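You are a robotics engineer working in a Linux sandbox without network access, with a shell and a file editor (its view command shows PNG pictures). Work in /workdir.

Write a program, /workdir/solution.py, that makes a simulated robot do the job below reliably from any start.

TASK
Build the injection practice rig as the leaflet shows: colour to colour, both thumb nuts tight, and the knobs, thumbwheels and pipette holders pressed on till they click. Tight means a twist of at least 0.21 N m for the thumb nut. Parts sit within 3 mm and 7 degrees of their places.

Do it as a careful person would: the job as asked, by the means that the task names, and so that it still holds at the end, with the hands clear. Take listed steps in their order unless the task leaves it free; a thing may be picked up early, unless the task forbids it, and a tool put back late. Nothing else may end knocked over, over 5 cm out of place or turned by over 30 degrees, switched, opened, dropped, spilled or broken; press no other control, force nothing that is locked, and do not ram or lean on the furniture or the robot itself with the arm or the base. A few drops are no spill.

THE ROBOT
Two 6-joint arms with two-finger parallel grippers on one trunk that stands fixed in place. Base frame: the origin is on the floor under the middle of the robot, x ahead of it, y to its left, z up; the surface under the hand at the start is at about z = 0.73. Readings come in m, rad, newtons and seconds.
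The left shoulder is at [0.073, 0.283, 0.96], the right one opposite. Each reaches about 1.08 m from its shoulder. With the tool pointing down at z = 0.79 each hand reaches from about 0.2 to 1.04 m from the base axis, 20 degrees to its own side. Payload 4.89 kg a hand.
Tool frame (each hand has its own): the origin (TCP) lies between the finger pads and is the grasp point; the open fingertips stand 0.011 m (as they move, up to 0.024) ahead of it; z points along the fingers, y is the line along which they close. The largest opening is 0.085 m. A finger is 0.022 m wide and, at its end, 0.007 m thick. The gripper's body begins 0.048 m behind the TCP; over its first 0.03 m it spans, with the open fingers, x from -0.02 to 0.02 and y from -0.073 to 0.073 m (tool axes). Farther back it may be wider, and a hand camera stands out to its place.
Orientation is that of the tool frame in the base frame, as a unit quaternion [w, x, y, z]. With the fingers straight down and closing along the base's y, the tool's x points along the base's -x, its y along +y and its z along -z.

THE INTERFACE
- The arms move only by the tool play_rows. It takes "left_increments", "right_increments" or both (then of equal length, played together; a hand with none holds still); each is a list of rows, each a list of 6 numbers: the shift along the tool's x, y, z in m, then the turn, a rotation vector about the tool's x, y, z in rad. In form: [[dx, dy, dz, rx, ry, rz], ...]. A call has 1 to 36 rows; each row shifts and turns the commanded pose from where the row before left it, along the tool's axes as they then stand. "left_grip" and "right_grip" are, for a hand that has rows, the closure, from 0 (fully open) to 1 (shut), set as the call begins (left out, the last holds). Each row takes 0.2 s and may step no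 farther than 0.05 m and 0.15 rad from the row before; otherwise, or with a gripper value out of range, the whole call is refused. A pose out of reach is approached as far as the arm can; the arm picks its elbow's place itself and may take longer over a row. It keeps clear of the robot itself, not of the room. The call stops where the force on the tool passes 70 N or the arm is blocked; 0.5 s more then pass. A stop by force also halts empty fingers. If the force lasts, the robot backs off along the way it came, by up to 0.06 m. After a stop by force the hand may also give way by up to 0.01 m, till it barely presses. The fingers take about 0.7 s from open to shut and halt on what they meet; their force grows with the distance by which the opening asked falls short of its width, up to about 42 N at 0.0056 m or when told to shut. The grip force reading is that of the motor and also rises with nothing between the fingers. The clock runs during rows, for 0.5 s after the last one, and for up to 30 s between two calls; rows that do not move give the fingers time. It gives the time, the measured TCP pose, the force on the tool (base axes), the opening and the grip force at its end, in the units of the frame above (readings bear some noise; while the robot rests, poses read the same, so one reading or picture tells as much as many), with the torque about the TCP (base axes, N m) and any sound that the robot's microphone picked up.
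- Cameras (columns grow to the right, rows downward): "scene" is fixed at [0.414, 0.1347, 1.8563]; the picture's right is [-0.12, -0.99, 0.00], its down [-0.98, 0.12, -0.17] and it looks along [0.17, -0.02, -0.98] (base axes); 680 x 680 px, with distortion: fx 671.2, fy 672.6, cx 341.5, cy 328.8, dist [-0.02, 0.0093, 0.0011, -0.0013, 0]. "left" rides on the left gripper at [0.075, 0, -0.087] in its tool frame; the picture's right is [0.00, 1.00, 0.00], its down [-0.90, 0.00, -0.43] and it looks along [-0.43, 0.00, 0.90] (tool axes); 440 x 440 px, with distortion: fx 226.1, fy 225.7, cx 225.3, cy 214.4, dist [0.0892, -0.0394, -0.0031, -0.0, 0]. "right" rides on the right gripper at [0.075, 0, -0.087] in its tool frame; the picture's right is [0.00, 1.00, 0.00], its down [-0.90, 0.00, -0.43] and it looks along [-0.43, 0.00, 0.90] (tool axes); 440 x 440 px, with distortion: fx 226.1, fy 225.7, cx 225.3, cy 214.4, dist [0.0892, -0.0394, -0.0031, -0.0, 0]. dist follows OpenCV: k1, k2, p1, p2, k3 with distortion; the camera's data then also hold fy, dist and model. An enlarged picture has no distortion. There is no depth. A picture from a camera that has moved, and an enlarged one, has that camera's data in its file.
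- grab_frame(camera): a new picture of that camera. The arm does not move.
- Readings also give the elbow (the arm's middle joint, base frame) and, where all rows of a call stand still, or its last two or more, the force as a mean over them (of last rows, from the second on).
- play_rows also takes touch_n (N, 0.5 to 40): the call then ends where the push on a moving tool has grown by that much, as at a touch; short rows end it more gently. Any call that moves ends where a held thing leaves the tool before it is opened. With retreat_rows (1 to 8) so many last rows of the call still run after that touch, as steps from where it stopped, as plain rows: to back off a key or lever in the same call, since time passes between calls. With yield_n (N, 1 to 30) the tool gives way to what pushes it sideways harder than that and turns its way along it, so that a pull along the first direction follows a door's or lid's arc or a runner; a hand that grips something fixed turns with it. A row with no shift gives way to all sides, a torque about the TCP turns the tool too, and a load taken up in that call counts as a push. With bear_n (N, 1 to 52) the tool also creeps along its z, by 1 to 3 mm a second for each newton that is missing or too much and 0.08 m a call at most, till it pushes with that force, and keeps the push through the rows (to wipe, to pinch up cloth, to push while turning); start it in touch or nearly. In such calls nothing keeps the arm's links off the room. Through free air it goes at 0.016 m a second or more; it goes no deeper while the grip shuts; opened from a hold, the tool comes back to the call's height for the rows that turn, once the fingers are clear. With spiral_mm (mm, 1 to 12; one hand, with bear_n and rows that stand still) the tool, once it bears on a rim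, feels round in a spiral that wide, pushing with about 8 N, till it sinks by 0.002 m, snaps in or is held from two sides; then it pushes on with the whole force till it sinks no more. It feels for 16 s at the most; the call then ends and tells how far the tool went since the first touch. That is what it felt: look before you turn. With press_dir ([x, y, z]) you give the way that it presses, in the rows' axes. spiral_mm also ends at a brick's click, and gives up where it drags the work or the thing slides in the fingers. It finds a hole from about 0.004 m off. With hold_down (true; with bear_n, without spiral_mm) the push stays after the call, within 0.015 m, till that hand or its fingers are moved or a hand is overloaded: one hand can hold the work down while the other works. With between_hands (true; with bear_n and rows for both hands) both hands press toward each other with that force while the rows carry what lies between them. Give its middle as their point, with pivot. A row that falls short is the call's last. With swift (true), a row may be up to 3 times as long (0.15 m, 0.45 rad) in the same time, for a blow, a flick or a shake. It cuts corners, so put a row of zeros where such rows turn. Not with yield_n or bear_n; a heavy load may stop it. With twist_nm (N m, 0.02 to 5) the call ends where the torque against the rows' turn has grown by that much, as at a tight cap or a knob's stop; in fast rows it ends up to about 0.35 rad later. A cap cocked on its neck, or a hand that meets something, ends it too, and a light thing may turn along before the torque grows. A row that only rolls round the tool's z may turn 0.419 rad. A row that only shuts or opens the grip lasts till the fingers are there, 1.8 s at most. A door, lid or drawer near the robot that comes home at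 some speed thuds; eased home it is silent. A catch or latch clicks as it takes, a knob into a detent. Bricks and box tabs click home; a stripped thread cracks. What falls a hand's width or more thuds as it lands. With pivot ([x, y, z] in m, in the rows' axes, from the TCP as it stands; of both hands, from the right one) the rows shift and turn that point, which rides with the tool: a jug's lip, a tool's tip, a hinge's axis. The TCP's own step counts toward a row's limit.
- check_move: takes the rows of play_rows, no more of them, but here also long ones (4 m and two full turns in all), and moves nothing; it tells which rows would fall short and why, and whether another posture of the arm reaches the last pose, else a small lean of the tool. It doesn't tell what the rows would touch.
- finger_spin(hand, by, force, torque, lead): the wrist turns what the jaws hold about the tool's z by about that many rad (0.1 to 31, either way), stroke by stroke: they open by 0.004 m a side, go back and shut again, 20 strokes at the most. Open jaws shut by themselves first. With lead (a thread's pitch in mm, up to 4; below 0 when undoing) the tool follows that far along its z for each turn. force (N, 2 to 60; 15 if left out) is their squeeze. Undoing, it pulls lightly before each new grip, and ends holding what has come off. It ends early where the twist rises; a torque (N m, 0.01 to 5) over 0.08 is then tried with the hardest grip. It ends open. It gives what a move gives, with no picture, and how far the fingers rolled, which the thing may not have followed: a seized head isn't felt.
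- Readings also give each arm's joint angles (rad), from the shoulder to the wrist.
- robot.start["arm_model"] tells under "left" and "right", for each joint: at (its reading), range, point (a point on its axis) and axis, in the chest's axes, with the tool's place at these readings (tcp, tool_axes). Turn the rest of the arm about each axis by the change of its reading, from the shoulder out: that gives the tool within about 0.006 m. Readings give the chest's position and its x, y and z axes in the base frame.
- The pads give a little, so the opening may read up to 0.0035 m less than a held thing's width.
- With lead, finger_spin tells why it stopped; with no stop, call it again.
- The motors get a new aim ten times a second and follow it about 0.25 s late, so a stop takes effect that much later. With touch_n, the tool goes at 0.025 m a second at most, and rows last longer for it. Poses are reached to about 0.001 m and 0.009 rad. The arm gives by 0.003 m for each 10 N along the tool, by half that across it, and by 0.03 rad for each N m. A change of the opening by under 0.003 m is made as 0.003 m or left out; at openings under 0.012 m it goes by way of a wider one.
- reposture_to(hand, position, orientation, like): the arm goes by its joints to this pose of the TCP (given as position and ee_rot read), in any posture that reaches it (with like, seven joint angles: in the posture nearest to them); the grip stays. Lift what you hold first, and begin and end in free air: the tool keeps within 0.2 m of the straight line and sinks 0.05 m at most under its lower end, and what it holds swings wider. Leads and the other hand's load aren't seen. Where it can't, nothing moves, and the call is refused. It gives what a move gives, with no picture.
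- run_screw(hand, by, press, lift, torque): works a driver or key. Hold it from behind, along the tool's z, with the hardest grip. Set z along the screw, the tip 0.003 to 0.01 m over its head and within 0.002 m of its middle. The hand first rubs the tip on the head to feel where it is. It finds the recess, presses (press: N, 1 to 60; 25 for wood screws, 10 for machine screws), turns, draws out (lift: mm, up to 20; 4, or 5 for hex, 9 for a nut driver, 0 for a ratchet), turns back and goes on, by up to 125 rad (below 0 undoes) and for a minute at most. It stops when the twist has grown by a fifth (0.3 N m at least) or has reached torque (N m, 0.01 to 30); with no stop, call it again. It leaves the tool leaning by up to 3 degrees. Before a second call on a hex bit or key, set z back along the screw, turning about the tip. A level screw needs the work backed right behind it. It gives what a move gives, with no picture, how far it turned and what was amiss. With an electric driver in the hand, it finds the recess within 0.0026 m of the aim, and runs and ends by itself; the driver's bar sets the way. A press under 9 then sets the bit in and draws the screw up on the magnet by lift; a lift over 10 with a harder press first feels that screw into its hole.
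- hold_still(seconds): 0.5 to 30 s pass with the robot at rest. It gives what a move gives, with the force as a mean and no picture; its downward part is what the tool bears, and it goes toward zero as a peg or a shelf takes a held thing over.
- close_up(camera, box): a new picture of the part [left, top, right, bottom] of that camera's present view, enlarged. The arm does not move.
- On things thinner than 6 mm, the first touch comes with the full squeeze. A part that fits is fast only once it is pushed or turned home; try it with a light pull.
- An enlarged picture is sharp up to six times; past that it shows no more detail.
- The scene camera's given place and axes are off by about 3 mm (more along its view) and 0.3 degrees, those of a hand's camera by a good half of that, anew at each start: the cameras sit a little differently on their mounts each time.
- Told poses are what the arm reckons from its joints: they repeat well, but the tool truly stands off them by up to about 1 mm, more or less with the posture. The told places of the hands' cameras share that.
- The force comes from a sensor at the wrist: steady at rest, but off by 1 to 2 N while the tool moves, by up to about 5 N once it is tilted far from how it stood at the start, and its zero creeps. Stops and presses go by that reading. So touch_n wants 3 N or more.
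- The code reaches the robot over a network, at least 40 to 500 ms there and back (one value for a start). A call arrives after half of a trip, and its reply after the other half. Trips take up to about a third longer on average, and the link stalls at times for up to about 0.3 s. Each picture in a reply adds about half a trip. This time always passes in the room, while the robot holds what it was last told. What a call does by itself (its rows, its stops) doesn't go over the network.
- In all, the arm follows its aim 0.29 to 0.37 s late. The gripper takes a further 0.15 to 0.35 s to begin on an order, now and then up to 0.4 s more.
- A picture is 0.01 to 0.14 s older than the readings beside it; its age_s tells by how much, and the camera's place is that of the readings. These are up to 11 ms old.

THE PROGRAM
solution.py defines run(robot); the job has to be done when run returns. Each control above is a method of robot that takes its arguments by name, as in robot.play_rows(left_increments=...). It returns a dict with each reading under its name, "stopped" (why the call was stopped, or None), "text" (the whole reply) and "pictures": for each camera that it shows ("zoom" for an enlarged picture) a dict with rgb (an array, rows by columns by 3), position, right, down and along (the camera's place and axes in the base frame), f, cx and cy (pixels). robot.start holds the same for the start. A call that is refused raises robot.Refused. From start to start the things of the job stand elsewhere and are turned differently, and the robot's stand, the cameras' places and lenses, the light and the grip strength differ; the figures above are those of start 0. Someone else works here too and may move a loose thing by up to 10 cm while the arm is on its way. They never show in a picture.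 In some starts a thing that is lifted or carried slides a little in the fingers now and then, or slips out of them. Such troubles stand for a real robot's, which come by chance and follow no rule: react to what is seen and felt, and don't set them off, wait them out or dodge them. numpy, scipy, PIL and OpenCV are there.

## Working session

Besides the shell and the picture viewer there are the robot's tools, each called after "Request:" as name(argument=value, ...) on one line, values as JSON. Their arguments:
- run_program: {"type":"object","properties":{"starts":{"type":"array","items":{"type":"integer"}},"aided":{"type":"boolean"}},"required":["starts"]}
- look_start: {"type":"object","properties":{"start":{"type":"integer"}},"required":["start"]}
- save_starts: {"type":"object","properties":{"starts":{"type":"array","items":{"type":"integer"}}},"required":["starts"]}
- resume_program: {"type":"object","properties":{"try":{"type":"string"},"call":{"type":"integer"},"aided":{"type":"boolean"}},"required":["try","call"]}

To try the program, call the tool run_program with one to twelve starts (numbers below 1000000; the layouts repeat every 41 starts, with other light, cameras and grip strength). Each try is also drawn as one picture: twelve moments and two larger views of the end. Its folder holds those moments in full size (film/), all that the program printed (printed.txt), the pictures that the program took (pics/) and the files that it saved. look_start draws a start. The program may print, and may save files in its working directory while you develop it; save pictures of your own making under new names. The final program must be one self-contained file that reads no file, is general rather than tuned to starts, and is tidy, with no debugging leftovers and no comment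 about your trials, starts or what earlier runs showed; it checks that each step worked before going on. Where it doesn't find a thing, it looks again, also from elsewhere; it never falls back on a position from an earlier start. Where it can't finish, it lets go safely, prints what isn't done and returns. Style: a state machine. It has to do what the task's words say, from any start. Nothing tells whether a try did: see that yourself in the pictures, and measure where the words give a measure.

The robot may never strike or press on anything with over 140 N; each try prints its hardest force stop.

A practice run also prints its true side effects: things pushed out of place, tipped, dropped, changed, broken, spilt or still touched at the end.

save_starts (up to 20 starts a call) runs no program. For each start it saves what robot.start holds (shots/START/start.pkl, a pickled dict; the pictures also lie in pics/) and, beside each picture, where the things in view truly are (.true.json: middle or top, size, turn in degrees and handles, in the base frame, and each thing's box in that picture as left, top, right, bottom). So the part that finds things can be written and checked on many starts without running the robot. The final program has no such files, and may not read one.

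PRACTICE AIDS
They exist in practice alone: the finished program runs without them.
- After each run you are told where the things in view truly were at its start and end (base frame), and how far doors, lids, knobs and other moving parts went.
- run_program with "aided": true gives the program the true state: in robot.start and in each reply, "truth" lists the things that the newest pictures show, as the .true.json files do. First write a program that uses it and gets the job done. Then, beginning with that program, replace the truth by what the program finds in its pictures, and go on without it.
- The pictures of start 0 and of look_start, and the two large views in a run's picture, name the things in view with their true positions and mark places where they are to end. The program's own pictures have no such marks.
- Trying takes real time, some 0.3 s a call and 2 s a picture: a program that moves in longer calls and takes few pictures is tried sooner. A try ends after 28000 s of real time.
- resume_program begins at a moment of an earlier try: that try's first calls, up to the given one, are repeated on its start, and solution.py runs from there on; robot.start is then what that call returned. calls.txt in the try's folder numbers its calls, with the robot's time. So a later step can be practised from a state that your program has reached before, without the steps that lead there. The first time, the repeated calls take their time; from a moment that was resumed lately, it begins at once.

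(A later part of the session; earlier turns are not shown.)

```bash
cd /workdir && cat src/40_arm.py src/10_geom.py && cat dev/hook.py dev/resume.py
```

```text
# ---------------------------------------------------------------- the arms

UPPER_ARM, FOREARM, WRIST_SIDE, WRIST_LINK, TOOL_LENGTH = 0.425, 0.392, 0.134, 0.100, 0.242
FULL_OPENING = 0.0853


def fingertip(opening):
    """How far the fingertips stand ahead of the TCP: they swing forward as they shut."""
    return np.sqrt(0.0575 ** 2 - (0.037 - (0.085 - opening) / 2) ** 2) - 0.033


@functools.lru_cache(maxsize=None)
def hand_shape(opening):
    """The gripper in the tool frame, for an opening in whole mm."""
    shape = Shape(1.6)
    tip, gap = fingertip(opening * MM) / MM, opening / 2
    for side in (1, -1):
        shape.box(-11, 11, side * gap, side * (gap + 7.5), tip - 7, tip)
        shape.box(-11, 11, side * gap, side * (gap + 13.5), tip - 38, tip - 6)
    shape.step = 3.0
    for side in (1, -1):
        shape.box(-19.5, 19.5, side * (gap - 1), side * (gap + 29), tip - 58, tip - 39)
    shape.box(-20, 20, -min(gap + 41, 72), min(gap + 41, 72), -62, -48)
    shape.box(-20, 20, -64 - gap / 5, 64 + gap / 5, -97, -62)
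    shape.step = 5.0
    shape.drum(0, 0, 39, -200, -97)
    return shape


def camera_shape():
    """The camera, its bracket and the box opposite, in the tool frame."""
    shape = Shape(3.0)
    shape.box(69, 95, -16, 16, -112, -86, -25 * DEG)
    shape.box(38, 74, -7, 7, -118, -108, -25 * DEG)
    shape.box(-51, -28, -15, 15, -119, -81)
    return shape


CAMERA = camera_shape()


def tool_pose(position, yaw, tilt=0.0):
    """A tool that points down with its camera on the side given by yaw, then tilted about its closing line."""
    return pose(*position, yaw) @ DOWN @ pitch(tilt)


def tool_angles(tool):
    yaw = np.arctan2(tool[0, 1], -tool[1, 1])
    level = pose(yaw=-yaw) @ tool
    return yaw, np.arctan2(level[0, 2], -level[2, 2])


class Arm:
    """One arm with its gripper and camera: what it can reach, where it was told to be, and what it last read."""

    def __init__(self, robot, name):
        self.robot, self.name = robot, name
        self.side = 1 if name == "left" else -1
        start = robot.start
        self.shoulder = np.array(start["chest position"]) + start["arm_model"][name]["point"][0]
        self.roll_limit = start["arm_model"][name]["range"][-1][1]
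        self.clicked = False
        self.read(start)
        picture = start["pictures"][name]
        self.lens = {key: picture[key] for key in ("f", "cx", "cy", "dist")}
        self.frame_size = len(picture["rgb"])
        self.mount = inv(self.tool) @ camera_pose(picture)
        self.correction = np.eye(4)
        self.rest = tool_pose([0.42, 0.3 * self.side, 1.27], np.pi)

    def read(self, reply):
        w, x, y, z = reply[self.name + "_ee_rot"]
        self.tool = pose(*reply[self.name + "_position"])
        self.tool[:3, :3] = Rotation.from_quat([x, y, z, w]).as_matrix()
        self.force = np.array(reply[self.name + "_wrist_force"])
        self.torque = np.array(reply[self.name + "_ft_torque"])
        self.opening, self.stopped = reply[self.name + "_width"], reply["stopped"]
        self.listen(reply)

    def listen(self, reply):
        self.clicked |= bool(re.search("heard:.*(snap|click)", reply["text"]))
        return reply

    def posture(self, tool, spare=0.008):
        """Elbow, the two wrist points and the roll of the last joint for a tool pose; None out of reach."""
        centre = tool[:3, 3] - TOOL_LENGTH * tool[:3, 2]
        out = centre - self.shoulder
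        level = norm(out[:2])
        if level < 0.28:
            return None
        pan = np.arctan2(out[1], out[0]) + self.side * np.arcsin(WRIST_SIDE / level)
        ahead, across = np.array([np.cos(pan), np.sin(pan), 0]), np.array([-np.sin(pan), np.cos(pan), 0])
        link = np.cross(tool[:3, 2], across)
        link /= norm(link)
        wrist = centre - WRIST_LINK * link + self.side * WRIST_SIDE * across
        span = norm(wrist - self.shoulder)
        if not 0.24 < span < UPPER_ARM + FOREARM - spare:
            return None
        rise = np.arcsin((wrist[2] - self.shoulder[2]) / span)
        rise += np.arccos((UPPER_ARM ** 2 + span ** 2 - FOREARM ** 2) / (2 * UPPER_ARM * span))
        elbow = self.shoulder + UPPER_ARM * (np.cos(rise) * ahead + [0, 0, np.sin(rise)])
        roll = np.arctan2(np.cross(-link, tool[:3, 0]) @ tool[:3, 2], -link @ tool[:3, 0])
        if abs(roll) > self.roll_limit - 7 * spare:
            return None
        return elbow, wrist, centre - WRIST_LINK * link, roll

    def rolled(self, place, roll):
        """The upright tool at a place, with the last joint at this roll."""
        out = place - self.shoulder
        return tool_pose(place, np.arctan2(out[1], out[0]) + self.side * np.arcsin(WRIST_SIDE / norm(out[:2])) + np.pi - roll)

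    def course(self, start, goal, step=0.048, turn=0.14):
        """Tool poses on the straight way to the goal, turning the way round that the wrist allows."""
        ends = []
        for tool in (start, goal):
            yaw, tilt = tool_angles(tool)
            out = tool[:3, 3] - TOOL_LENGTH * tool[:3, 2] - self.shoulder
            pan = np.arctan2(out[1], out[0]) + self.side * np.arcsin(min(WRIST_SIDE / norm(out[:2]), 1))
            posture = self.posture(tool, spare=0)
            middle = pan + np.pi - (posture[3] if posture else 0)
            yaw = middle + wrap(yaw - middle)
            rest = untwist(inv(tool_pose(tool[:3, 3], yaw, tilt)) @ tool)
            ends.append(np.r_[tool[:3, 3], yaw, tilt, rest])
        change = ends[1] - ends[0]
        count = int(max(norm(change[:3]) / step, (norm(change[3:5]) + norm(change[8:])) / turn)) + 1
        places = [ends[0] + change * (i + 1) / count for i in range(count)]
        return [tool_pose(p[:3], p[3], p[4]) @ twist(p[5:]) for p in places]

    def play(self, poses, opening=None, **options):
        """Goes through the poses; tells whether it got to the last one unhindered."""
        if opening is not None:
            options[self.name + "_grip"] = float(np.clip(1 - opening / FULL_OPENING, 0, 1))
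        chain = [self.tool, *poses]
        rows = [untwist(inv(a) @ b).round(8).tolist() for a, b in zip(chain, chain[1:])]
        for first in range(0, len(rows), 36):
            options[self.name + "_increments"] = rows[first:first + 36]
            self.read(self.robot.play_rows(**options))
            if self.stopped and "left the tool" in self.stopped:
                raise Dropped("the part slipped out")
            if self.stopped:
                return False
        return True

    def move(self, *goals, opening=None, first_step=0.048):
        """Goes straight from goal to goal. The arm lands best after a last row of a few mm, so each leg ends with one."""
        poses = [self.tool]
        for goal in goals:
            poses += self.course(poses[-1], goal, first_step if goal is goals[0] else 0.048)
            last = untwist(inv(poses[-2]) @ goal)
            share = 1 / max(norm(last[:3]) / 0.005, norm(last[3:]) / 0.04, 1e-9)
            if share < 0.6:
                poses.insert(-1, poses[-2] @ twist(last * (1 - share)))
            poses.append(goal)
        if not self.play(poses[1:], opening) or norm(self.tool[:3, 3] - goals[-1][:3, 3]) > 0.008:
            raise Trouble("the arm was held up")

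    def feel(self, distance, touch, gentle=0.006, way=UP):
        """Goes so far against a direction, slowly at first and at last; gives the distance left where it touched something."""
        start, depths = self.tool, [0.0]
        while depths[-1] < distance:
            is_slow = depths[-1] < gentle or depths[-1] > distance - 0.011
            depths.append(min(depths[-1] + (0.0015 if is_slow else 0.005), distance))
        self.play([pose(*(-depth * way)) @ start for depth in depths[1:]], touch_n=touch)
        return distance - (start[:3, 3] - self.tool[:3, 3]) @ way

    def bear(self, force, rows=2, **options):
        """Presses straight down without moving otherwise."""
        if self.tool[2, 2] > -np.cos(2 * DEG):
            options["press_dir"] = (-self.tool[2, :3]).tolist()
        self.play([self.tool] * rows, bear_n=force, **options)

    def roll(self, angle, step, *then, **options):
        """Turns about the fingers' own line, clockwise from behind; tells whether it got all the way."""
        turns = np.linspace(0, angle, int(abs(angle) / step) + 2)[1:]
        return self.play([*(self.tool @ pose(yaw=turn) for turn in turns), *then], **options)

    def grip(self, opening):
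        self.play([self.tool], opening)

    def look(self, box=None):
        """An enlarged picture of a part of this hand's view, or of all of it."""
        box = [0, 0, self.frame_size, self.frame_size] if box is None else [int(v) for v in box]
        picture = self.listen(self.robot.close_up(camera=self.name, box=box))["pictures"]["zoom"]
        return View(picture, self, [(hand_shape(round(self.opening / MM)), self.tool)])

    def look_at(self, points):
        """An enlarged picture that just holds these points, as far as the camera sees them."""
        lens, size = self.lens, self.frame_size
        seen = apply(inv(self.tool @ self.mount @ self.correction), points)
        flat = np.clip(seen[:, :2] / np.maximum(seen[:, 2:], 0.01), -1.1, 1.1)
        square = (flat ** 2).sum(1, keepdims=True)
        pixels = flat * (1 + lens["dist"][0] * square + lens["dist"][1] * square ** 2) * lens["f"]
        pixels = np.clip(pixels + (lens["cx"], lens["cy"]), 0, size)
        low, high = pixels.min(0), pixels.max(0)
        side = int(np.clip((high - low).max(), size / 6 + 1, size))
        corner = np.clip((low + high - side) / 2, 0, size - side).astype(int)
        return self.look([*corner, *(corner + side)])
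import collections
import contextlib
import functools
import heapq
import itertools
import re

import cv2
import numpy as np
from scipy.spatial.distance import cdist
from scipy.spatial.transform import Rotation

MM = 0.001
DEG = np.pi / 180
BENCH_Z = 0.73
inv = np.linalg.inv
norm = np.linalg.norm


class Trouble(Exception):
    """Something did not go as planned."""


class Dropped(Trouble):
    """The held part has left the fingers."""


# ---------------------------------------------------------------- poses (4 x 4 matrices)

def pose(x=0.0, y=0.0, z=0.0, yaw=0.0):
    c, s = np.cos(yaw), np.sin(yaw)
    return np.array([[c, -s, 0, x], [s, c, 0, y], [0, 0, 1, z], [0, 0, 0, 1.0]])


def twist(six):
    """The pose that a shift and a rotation vector stand for."""
    out = np.eye(4)
    out[:3, :3] = cv2.Rodrigues(np.array(six[3:], float))[0]
    out[:3, 3] = six[:3]
    return out


def untwist(frame):
    return np.r_[frame[:3, 3], Rotation.from_matrix(frame[:3, :3]).as_rotvec()]


def pitch(angle):
    return twist([0, 0, 0, 0, angle, 0])


def upended(up):
    """The shortest turn that makes this direction point up."""
    axis = np.array([up[1], -up[0] - 1e-9, 0])
    return twist([0, 0, 0, *(axis / norm(axis) * np.arctan2(norm(axis), up[2]))])


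def about(point, turn):
    return pose(*point) @ turn @ pose(*-np.asarray(point))


def raised(frame, height):
    return pose(z=height) @ frame


def apply(frame, points):
    return np.asarray(points) @ frame[:3, :3].T + frame[:3, 3]


def yaw_of(frame):
    return np.arctan2(frame[1, 0], frame[0, 0])


def wrap(angle):
    return (angle + np.pi) % (2 * np.pi) - np.pi


def apart(a, b):
    """Level distance between two poses."""
    return norm(a[:2, 3] - b[:2, 3])


def lean_of(frame):
    return np.arccos(np.clip(frame[2, 2], -1, 1))


UP = np.array([0.0, 0.0, 1.0])
DOWN = np.diag([1.0, -1.0, -1.0, 1.0])


import pickle, time, traceback, os
_LOG = open('trace.txt', 'w'); _CALLS = open('moves.txt', 'w'); _N = [0, 0]; _T0 = time.time()
def _fmt(v):
    if isinstance(v, np.ndarray): return '[' + ' '.join((f'{x:.2f}' if abs(v).max() < 1.01 and len(v) == 3 else f'{x:.1f}') for x in v.ravel()) + ']'
    if isinstance(v, float): return f'{v:.2f}'
    return str(v).replace('\n', ' | ')
def _overlay(view, shape, frame, blockers, size=440):
    im = cv2.resize(np.clip(view.image, 0, 255).astype(np.uint8)[:, :, ::-1], (size, size)); k = size / view.size
    s = view.edges(shape, frame, 0.0006, blockers) if frame is not None else None
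    if s:
        for p, c in zip(view.project(s[0])[0], s[3]):
            cv2.circle(im, tuple((((p + 0.5) * k - 0.5) * 16).astype(int).tolist()), 14, (0, 255, 0) if c > 0.4 else (255, 0, 255), -1, cv2.LINE_AA, 4)
    return im
def _trace(self, tag, views=(), found=None, shape=None, blockers=(), shift=None, **k):
    _N[0] += 1
    out = f'  {_N[0]:3d} {tag}'
    if tag == 'survey':
        out += ' ' + ' '.join(f'{kd.name[:9]}:' + ','.join([f'{m.merit:.2f}'[2:] for m, k2 in found if k2 is kd and m.merit > 0.45][:5]) for kd in dict.fromkeys(f[1] for f in found))
        out += '\n      ' + ' '.join(_fmt(untwist(inv(self.room.things[1].frame) @ t.frame) / np.repeat([MM, DEG], 3)) for t in self.room.things[2:4])
    elif found is not None: out += ' merit ' + ' '.join(f'{f.merit:.2f}/{f.extent:.0f}' for f in found[:1])
    if tag in ('examine', 'search') and found:
        alt = next((q for q in found if q.frame[:3, 2] @ found[0].frame[:3, 2] < 0.9), None)
        out += f' ev {found[0].evidence:.1f} alt {alt.evidence if alt else 0:.1f} at {_fmt((found[0].centre - BENCH_Z * UP) * 100)}'
    if 'lie' in k: k['lie'] = k['lie'][2, :3]
    if tag == 'plan':
        g = self.grasp
        out += ' none' if g is None else f' {self.thing.kind.name} {g.arm.name} w{g.width*1000:.0f} o{g.opening*1000:.0f} ang {np.round(np.array(tool_angles(self.thing.frame @ g.tool))/DEG)} tcp {np.round(g.tool[:3,3]*1000)}' + ('' if g.spot is None else f' RELAY up {np.round(g.spot[2,:3],1)}')
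    if shift is not None: out += ' shift ' + _fmt(shift / np.repeat([MM, DEG], 3))
    if tag == 'gripped': out += f' {self.arm.opening*1000:.1f}'
    out += ''.join(f' {a}={_fmt(b)}' for a, b in k.items())
    print(out, file=_LOG, flush=True)
    for i, v in enumerate(views):
        im = _overlay(v, shape or self.thing.kind.shape, found[0].frame if found else None, blockers)
        cv2.putText(im, f'{_N[0]} {tag}', (3, 14), 0, 0.5, (0, 255, 255), 1)
        cv2.imwrite(f't{_N[0]:03d}_{i}.jpg', im, [cv2.IMWRITE_JPEG_QUALITY, 90])
Job.trace = _trace
class _Spy:
    def __init__(s, robot): s.__dict__.update(r=robot, start=robot.start, Refused=robot.Refused, t=0.0)
    def __getattr__(s, name):
        def call(**k):
            r = getattr(s.r, name)(**k); _N[1] += 1; s.__dict__['t'] = r.get('t', s.t)
            if name == 'play_rows' and os.environ.get('X', '1'):
                h = 'left' if 'left_increments' in k else 'right'; print(_N[1], h, len(k[h + '_increments']), {a: b for a, b in k.items() if 'incr' not in a}, r[h + '_position'], r[h + '_ee_rot'], r[h + '_wrist_force'], r[h + '_width'], r['t'], r['stopped'], file=_CALLS, flush=True)
            snd = [l for l in r['text'].split('\n') if 'sound' in l or 'heard' in l]
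            if snd or (r.get('stopped') and 'as much as was asked' not in r['stopped'] and 'it sank and' not in r['stopped']): print(f'      !! call {_N[1]}: {str(r.get("stopped")).split("; the comm")[0]} {snd}', file=_LOG, flush=True)
            return r
        return call
import io, zlib, base64
_KINDS = {k.name: k for v in list(globals().values()) for k in (v.values() if isinstance(v, dict) and v is not globals() else [v]) if isinstance(k, Kind)}
class _P(pickle.Pickler):
    def persistent_id(s, o):
        if isinstance(o, Kind): return 'kind', o.name
        if isinstance(o, _Spy): return 'robot', 0
        if isinstance(o, type) and o.__name__ in ('Job', 'Arm', 'Thing', 'Room', 'Step', 'Grasp', 'Pinch'): return 'cls', o.__name__
def _load(data, robot):
    class U(pickle.Unpickler):
        def persistent_load(s, p): return {'kind': lambda: _KINDS[p[1]], 'robot': lambda: robot, 'cls': lambda: globals()[p[1]]}[p[0]]()
    return U(io.BytesIO(zlib.decompress(data))).load()
_STATES = open('states.txt', 'w')
def _wrap(name):
    f = getattr(Job, name)
    def g(self):
        b = io.BytesIO(); _P(b).dump(self)
        print(_N[1], name, (self.step.name if self.step else '-').replace(' ', '_'), base64.b64encode(zlib.compress(b.getvalue())).decode(), file=_STATES, flush=True)
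        if name == 'next_step':
            nxt = next((s.name for s in self.steps if not (s.thing and s.thing.seated)), None)
            if nxt != _N[-1]: _N.append(nxt); print(f'== call {_N[1]} t={self.robot.t:.0f} cpu={time.process_time():.0f} real={time.time()-_T0:.0f}', nxt, file=_LOG, flush=True)
            if _STOP and nxt and _STOP in nxt: return None
        if time.time() - _T0 > _LIMIT or os.path.exists('/workdir/tmp/halt'): print('TIME', file=_LOG); return None
        return f(self)
    g.__name__ = name; setattr(Job, name, g)
for _n in _STATE_NAMES if '_STATE_NAMES' in globals() else 'survey next_step plan approach take search set_down carry align insert press screw release verify regroup inspect give_up finish'.split(): _wrap(_n)
_LIMIT = 5400; _RESUME = None; _STOP = None; _PATCH = None
def run(robot):
    try:
        spy = _Spy(robot)
        if _RESUME:
            _N[1] = _RESUME[0]; job = _load(base64.b64decode(_RESUME[2]), spy)
            fresh = {s.name: s for s in leaflet_steps()}
            for s in job.steps: s.place = fresh[s.name].place
            if _PATCH: _PATCH(job)
            job.run(getattr(job, _RESUME[1]))
        else: Job(spy).run()
    except Exception:
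        traceback.print_exc(file=_LOG); print(traceback.format_exc()[-600:])
    _LOG.flush()
"""resume.py RUNPREFIX STATE STEPSUBSTR [nth] [stop=...] [extra.py]: builds solution.py resuming there; prints try and call"""
import sys,glob,os,subprocess
d=sorted(glob.glob('/workdir/runs/'+sys.argv[1]+'*'))[0]
rows=[l.split() for l in open(d+'/states.txt')]
rest=sys.argv[4:]; nth=[int(a) for a in rest if a.lstrip('-').isdigit()]
hits=[r for r in rows if r[1]==sys.argv[2] and sys.argv[3] in r[2]]
r=hits[nth[0] if nth else 0]
txt=f'\n_RESUME = ({r[0]}, {r[1]!r}, {r[3]!r})\n'
for a in rest:
    if a.startswith('stop='): txt+=f'_STOP = {a[5:]!r}\n'
    if a.endswith('.py'): txt+=open(a).read()
open('/workdir/tmp/resume_part.py','w').write(txt)
subprocess.run(['/workdir/build.sh','dev/hook.py','tmp/resume_part.py'])
print(os.path.basename(d),'call',r[0],r[1],r[2],len(hits),'hits')
```

```bash
cd /workdir && cat src/25_kit.py src/50_room.py
```

```text
# ---------------------------------------------------------------- the things of the kit and of the room, in mm

SIDES = {"teal": -1, "red": 1}


def block(length, width, height, colour, bevel=0.2, holes=()):
    shape = Shape()
    x, y = length / 2, width / 2
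    for z, inset in ((0, 0), (height, bevel)):
        shape.rectangle(inset - x, x - inset, inset - y, y - inset, z)
        for hole_x, hole_y, radius in holes:
            shape.circle(hole_x, hole_y, z, radius)
    for corner in itertools.product((-x, x), (-y, y)):
        shape.line((*corner, 1), (*corner, height - 1))
    shape.box(-x, x, -y, y, 0, height)
    shape.spot(colour, list(itertools.product((4 - x, 0, x - 4), (4 - y, y - 4), [0.6 * height])))
    return shape


def puck(radius, height, colour, top, foot=0.0, bore=0.0):
    shape = Shape()
    shape.circle(0, 0, height, top)
    shape.circle(0, 0, foot + 0.5, radius)
    if bore:
        shape.circle(0, 0, 0, bore)
    shape.rod((0, 0, foot + 2), (0, 0, height - 2), radius)
    shape.drum(0, 0, radius, foot, height - 0.5)
    shape.spot(colour, around(radius - 4, 0.6 * height))
    return shape


def add_pin(shape, x, y, radius, foot, top):
    shape.circle(x, y, top, radius - 0.95)
    shape.rod((x, y, foot + 1), (x, y, top - 2), radius)
    shape.drum(x, y, radius, foot, top - 1)


def base_shape():
    shape = Shape(4.0)
    shape.rectangle(-161.7, 161.7, -69.7, 69.7, 15.2)
    shape.box(-161.7, 161.7, -69.7, 69.7, 0, 15.2)
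    shape.circle(0, 30, 23.6, 35.86)
    shape.circle(0, 30, 23.6, 29.5)
    shape.circle(0, 30, 15.2, 35.9)
    shape.drum(0, 30, 35.86, 15, 23.6)
    shape.spot("black", around(32.5, 23, 8, 0, 30))
    for colour, side in SIDES.items():
        for radius, z in ((15.4, 29.5), (11.46, 29.5), (15.4, 15.2)):
            shape.circle(70 * side, -42, z, radius)
        shape.drum(70 * side, -42, 15.4, 15, 29.5)
        shape.rectangle(103 * side, 147 * side, -62.6, -49.7, 15.6)
        shape.rectangle(100 * side, 150 * side, -46.1, -42.1, 15.6)
        add_pin(shape, 140 * side, 30, 4, 20, 93)
        add_pin(shape, 120 * side, 30, 3, 20, 79.1)
        shape.spot(colour, [(x * side, y, 15.6) for x in (106, 125, 144) for y in (-61, -44)])
    return shape


def insert_shape():
    shape = puck(29, 14, "grey", 28.8)
    shape.circle(0, 0, 14, 19.7)
    shape.circle(0, 0, 11, 14.9)
    return shape


def dish_shape():
    shape = Shape()
    shape.circle(0, 0, 12, 18.9)
    shape.circle(0, 0, 10, 18.9)
    for x, y, z in around(9, 2.2, 6):
        shape.circle(x, y, z, 2.95)
    shape.drum(0, 0, 19, 0, 12)
    shape.clear = True
    shape.spot("pink", around(9, 3, 6))
    return shape


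def fine_shape():
    shape = block(48, 36, 18, "black", holes=[(10, 0, 4.96), (-10, 0, 4.03)])
    for x, y in itertools.product(range(-16, 17, 4), (-18, 18)):
        shape.line((x + 0.5, y, 3.5), (x + 0.5, y, 8.8 if x % 16 else 14))
    return shape


def nut_shape():
    shape = puck(14.8, 16, "grey", 14, foot=3, bore=4.3)
    shape.circle(0, 0, 0, 8)
    shape.drum(0, 0, 8, 0, 3)
    return shape


def coarse_shape(colour):
    side = SIDES[colour]
    shape = block(50, 70, 22, colour, holes=[(9 * side, 17, 4.7), (-11 * side, 17, 3.83)])
    add_pin(shape, 9 * side, -19, 4, 22, 31)
    return shape


def gold_shape():
    shape = block(70, 24, 12, "gold", holes=[(21, 0, 4.6), (1, 0, 3.7)])
    shape.rectangle(-26, -20, -3, 3, 18.5)
    shape.rectangle(-24.85, -21.15, -1.85, 1.85, 20)
    shape.box(-26, -20, -3, 3, 12, 18.5)
    return shape


def wheel_shape():
    shape = puck(16.8, 16, "black", 16, bore=4.5)
    shape.circle(0, 0, 16, 8.95)
    return shape


def barrel_shape(colour):
    shape = Shape()
    for z, radius in ((0.5, 10.9), (21.6, 10.9), (40, 10.9), (46, 10.15)):
        shape.circle(0, 0, z, radius)
    shape.rod((0, 0, 2), (0, 0, 44), 10.9)
    shape.drum(0, 0, 10.9, 0, 45.3)
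    add_pin(shape, 0, 0, 4, 46, 55)
    shape.spot(colour, around(11, 26, 12) + around(11, 35, 12))
    return shape


def holder_shape(colour):
    """The block with the pipette that slants down through it towards +x."""
    shape = block(40, 18, 16, colour, bevel=0.25)
    shape.rectangle(-13.5, -6.5, -3.5, 3.5, 0)
    slant = 37 * DEG
    for first, last, radius in ((-17, -4, 2), (-26, -20, 2.9), (24, 55, 2), (60, 66, 3), (68, 94, 0.8)):
        a, b = (np.array([4 + d * np.cos(slant), 0, 16 - d * np.sin(slant)]) for d in (first, last))
        if radius > 1:
            shape.rod(a, b, radius)
        shape.solid(True, (a + b) / 2, (radius, radius, (last - first) / 2), np.pi / 2 + slant, 6)
    return shape


def rack_shape():
    shape = Shape(4.0)
    shape.rectangle(-125, 125, -20, 20, 3)
    shape.box(-125, 125, -20, 20, 0, 3)
    for side in SIDES.values():
        shape.box(95 * side, 121 * side, -13, 13, 0, 58)
    return shape


def bench_shape():
    """The work place, from the yellow line's front end; x runs to the back and y to the left."""
    shape = Shape(12.0)
    shape.line((0, -200, 0), (0, 800, 0))
    shape.line((0, 800, 0), (800, 800, 0))
    for y in (-5, 5):
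        shape.line((5, y, 0), (795, y, 0))
    shape.spot("gold", [(x, 0, 0) for x in range(10, 800, 20)])
    return shape


def leaflet_shape():
    """The leaflet on its stand, from the middle of its lower edge; it leans back along x."""
    shape = Shape(8.0)
    shape.line((0, -211, 2), (0, 211, 2))
    for y in (-211, 211):
        shape.line((0, y, 2), (154, y, 259))
    shape.solid(False, (79, 0, 129), (2, 211, 151), np.arctan2(154, 259), 200)
    shape.box(0, 160, -211, 211, 0, 3)
    return shape


class Kind:
    """A sort of thing, in mm and degrees.

    face: the height at which it is sought; turn: the yaw after which it looks alike; cell: the grain of that search;
    doubles: the yaws that only a close fit tells apart; rest: its pitch as it stands on the bench.
    grip: the fingertips' height over its foot; slant: how far the hand may be tilted to it when it goes on;
    depth: how far it goes onto its place; spare: how much of that it may have left when the hand stops;
    button: for a part that clicks on, the x and z at which it is pressed and the fingers' opening for that.
    """

    def __init__(self, name, shape, face, turn, cell=1.5, doubles=(0,), rest=0, grip=3, slant=0, depth=0, spare=0, button=None):
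        self.name, self.shape = name, shape
        self.is_round, _, self.half = shape.solids[0] if shape.solids else (False, None, None)
        self.face, self.cell, self.grip, self.depth, self.spare = np.multiply((face, cell, grip, depth, spare), MM)
        self.turn, self.slant, self.doubles = turn * DEG, slant * DEG, np.multiply(doubles, DEG)
        self.up = np.array([-np.sin(rest * DEG), 0, np.cos(rest * DEG)])
        self.button = button and tuple(np.multiply(button, MM))


BENCH = Kind("bench", bench_shape(), 0, 360, 6)
LEAFLET = Kind("leaflet", leaflet_shape(), 2, 360, 4)
BASE = Kind("base", base_shape(), 17, 360, 4)
RACK = Kind("rack", rack_shape(), 3, 180, 3)
INSERT = Kind("stage insert", insert_shape(), 13, 0, grip=5.5, slant=15, depth=4.6)
DISH = Kind("dish", dish_shape(), 13, 60, doubles=(-20, 0, 20), grip=4.5, slant=15, depth=4)
RISER = Kind("riser", block(44, 26, 14, "grey", 0.4, [(10, 0, 4.88), (-10, 0, 3.99)]), 13, 180, doubles=(0, 180), depth=78, spare=7)
FINE = Kind("fine drive", fine_shape(), 17, 180, doubles=(0, 180), depth=42)
GOLD = Kind("gold arm", gold_shape(), 13, 360, grip=2.5, depth=24)
NUT = Kind("thumb nut", nut_shape(), 17, 0, depth=12, spare=7.5)
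KNOB = Kind("knob", puck(11.8, 18, "blue", 11.4, bore=4.5), 17, 0, slant=23, depth=9, button=(0, 18, 0))
WHEEL = Kind("thumbwheel", wheel_shape(), 17, 0, slant=23, depth=9, button=(0, 16, 0))
COARSE = {c: Kind(c + " coarse drive", coarse_shape(c), 22, 360, depth=64) for c in SIDES}
BARREL = {c: Kind(c + " barrel", barrel_shape(c), 46, 0, grip=18, slant=30, depth=14) for c in SIDES}
HOLDER = {c: Kind(c + " pipette holder", holder_shape(c), 16, 180, rest=-22.3, slant=23, depth=8, button=(-10, 16, 9.5))
          for c in SIDES}


# ---------------------------------------------------------------- the room and the free space in it

LEFT_WALL, BACK_WALL = 0.822, 0.82
AMPLE = 0.03


class Thing:
    def __init__(self, kind, frame, lost=False):
        self.kind, self.frame, self.lost = kind, frame, lost
        self.seated = False

    @property
    def centre(self):
        return apply(self.frame, self.kind.shape.middle)

    def surroundings(self, margin):
        """Points round the thing, for framing a picture of it."""
        skin = self.kind.shape.skin
        return apply(self.frame, list(itertools.product(*zip(skin.min(0) - margin, skin.max(0) + margin))))


def square(middle, half):
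    return np.asarray(middle) + half * np.array([(1, 1, 0), (1, -1, 0), (-1, 1, 0), (-1, -1, 0)])


class Room:
    """Where everything stands, and how near a pose of an arm comes to it."""

    def __init__(self, bench, leaflet):
        self.bench, self.leaflet = bench, leaflet
        self.things = []

    def others(self, *but):
        return [thing for thing in self.things if thing not in but and not thing.lost]

    def known(self, *but):
        return [(thing.kind.shape, thing.frame) for thing in self.others(*but)]

    def is_taken(self, centre, *but):
        return any(norm(thing.centre - centre) < 0.007 for thing in self.others(*but))

    def to_fixtures(self, points):
        inside = apply(inv(self.bench), points)
        walls = min(LEFT_WALL - inside[:, 1].max(), BACK_WALL - inside[:, 0].max())
        return min(walls - 0.004, LEAFLET.shape.distance(apply(inv(self.leaflet), points)))

    def to_things(self, points, but=(), most=AMPLE, owner=None):
        """The least gap between points and the things; where it is small, also between the things and the points' owner."""
        least = most
        points = points[points[:, 2] < BENCH_Z + 0.13 + most]
        for thing in self.others(*but) if len(points) else ():
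            shape = thing.kind.shape
            near = points[norm(points[:, :2] - thing.frame[:2, 3], axis=1) < shape.reach + most]
            gap = shape.distance(apply(inv(thing.frame), near)) if len(near) else most
            if owner and 0 < gap < 0.015:
                gap = min(gap, owner[0].distance(apply(inv(owner[1]) @ thing.frame, shape.skin)))
            least = min(least, gap)
        return least

    def clearance(self, arm, tool, opening, but=(), load=None):
        """The least gap round an arm at this pose, up to AMPLE; below zero if it hits something or does not reach."""
        posture = arm.posture(tool)
        if posture is None:
            return -1.0
        joints = np.array([*posture[:3], tool[:3, 3] - TOOL_LENGTH * tool[:3, 2]])
        links = np.linspace(joints[:-1], joints[1:], 4).reshape(-1, 3)
        hand = hand_shape(round(opening / MM))
        skin, camera = apply(tool, hand.skin), apply(tool, CAMERA.skin)
        least = min(self.to_fixtures(links) - 0.06, links[:, 2].min() - BENCH_Z - 0.08,
                    8 * (skin[:, 2].min() - BENCH_Z - 0.0008), camera[:, 2].min() - BENCH_Z - 0.003)
        if least < 0:
            return least
        points = np.vstack([skin, camera] + ([] if load is None else [apply(tool, load)]))
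        return min(least, self.to_fixtures(points), self.to_things(points, but, owner=(hand, tool)),
                   self.to_things(links, but, 0.1) - 0.07)

    def route(self, arm, start, goal, opening, but=(), load=None):
        """Corners of a low, free way from one pose to another."""
        hub = np.array([0.55, 0.2 * arm.side, 0])
        ends = [(end[:3, 3], min(self.clearance(arm, end, opening, but, load), 0.018) - 0.004) for end in (start, goal)]

        def is_free(a, b):
            for tool in arm.course(a, b, 0.025, 0.2):
                need = min(0.014, *(max(gap, -0.006) + 0.15 * norm(tool[:3, 3] - end) for end, gap in ends))
                if self.clearance(arm, tool, opening, but, load) < need and not np.allclose(tool, start):
                    return False
            return True

        def away(end, height, pull):
            """Above an end, drawn towards the middle of the arm's range and less tilted."""
            way = (hub - end[:3, 3]) * (1, 1, 0)
            place = end[:3, 3] + way * min(pull / (norm(way) + 1e-6), 1) + max(height - end[2, 3], 0) * UP
            yaw, tilt = tool_angles(end)
            return tool_pose(place, yaw, tilt * max(1 - pull / 0.15, 0)) if pull else pose(*(place - end[:3, 3])) @ end

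        if is_free(start, goal):
            return [goal]
        low = min(start[2, 3], goal[2, 3])
        for pull in (0, 0.06, 0.15, 0.4):
            for height in low + np.array([0.03, 0.06, 0.09, 0.12, 0.16, 0.22, 0.3]):
                for before, after in dict.fromkeys([(pull, 0), (0, pull), (pull, pull)]):
                    corners = [start, away(start, height, before), away(goal, height, after), goal]
                    if all(is_free(corners[i], corners[i + 1]) for i in (1, 0, 2)):
                        return [b for a, b in zip(corners, corners[1:]) if not np.allclose(a, b)]
        raise Trouble("there is no free way")

    def free_arc(self, arm, place, opening, but):
        """The first and last roll of the widest free turn of an upright tool at a place."""
        rolls = np.linspace(-1, 1, 31) * (arm.roll_limit - 0.15)
        runs = itertools.groupby(rolls, lambda roll: self.clearance(arm, raised(arm.rolled(place, roll), 0.005), opening, but) > 0.007)
        arc = max((list(run) for is_free, run in runs if is_free), key=len, default=[])
        if len(arc) < 3:
            raise Trouble("there is no room to turn")
        return arc[0], arc[-1]

    def viewpoint(self, arm, target, distance, yaw, keep_yaw=0.3):
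        """A free pose that points the tool at the target, as upright, as close and as near this yaw as can be."""
        choices = itertools.product(np.arange(-180, 180, 20) * DEG, np.arange(-45, 46, 7.5) * DEG, (0, 0.03, 0.06, 0.1))
        for turn, tilt, more in sorted(choices, key=lambda c: keep_yaw * abs(c[0]) + abs(c[1]) + 4 * c[2]):
            tool = tool_pose(target, yaw + turn, tilt) @ pose(z=-distance - more)
            if self.clearance(arm, tool, FULL_OPENING) > 0.02:
                return tool
        return None
```

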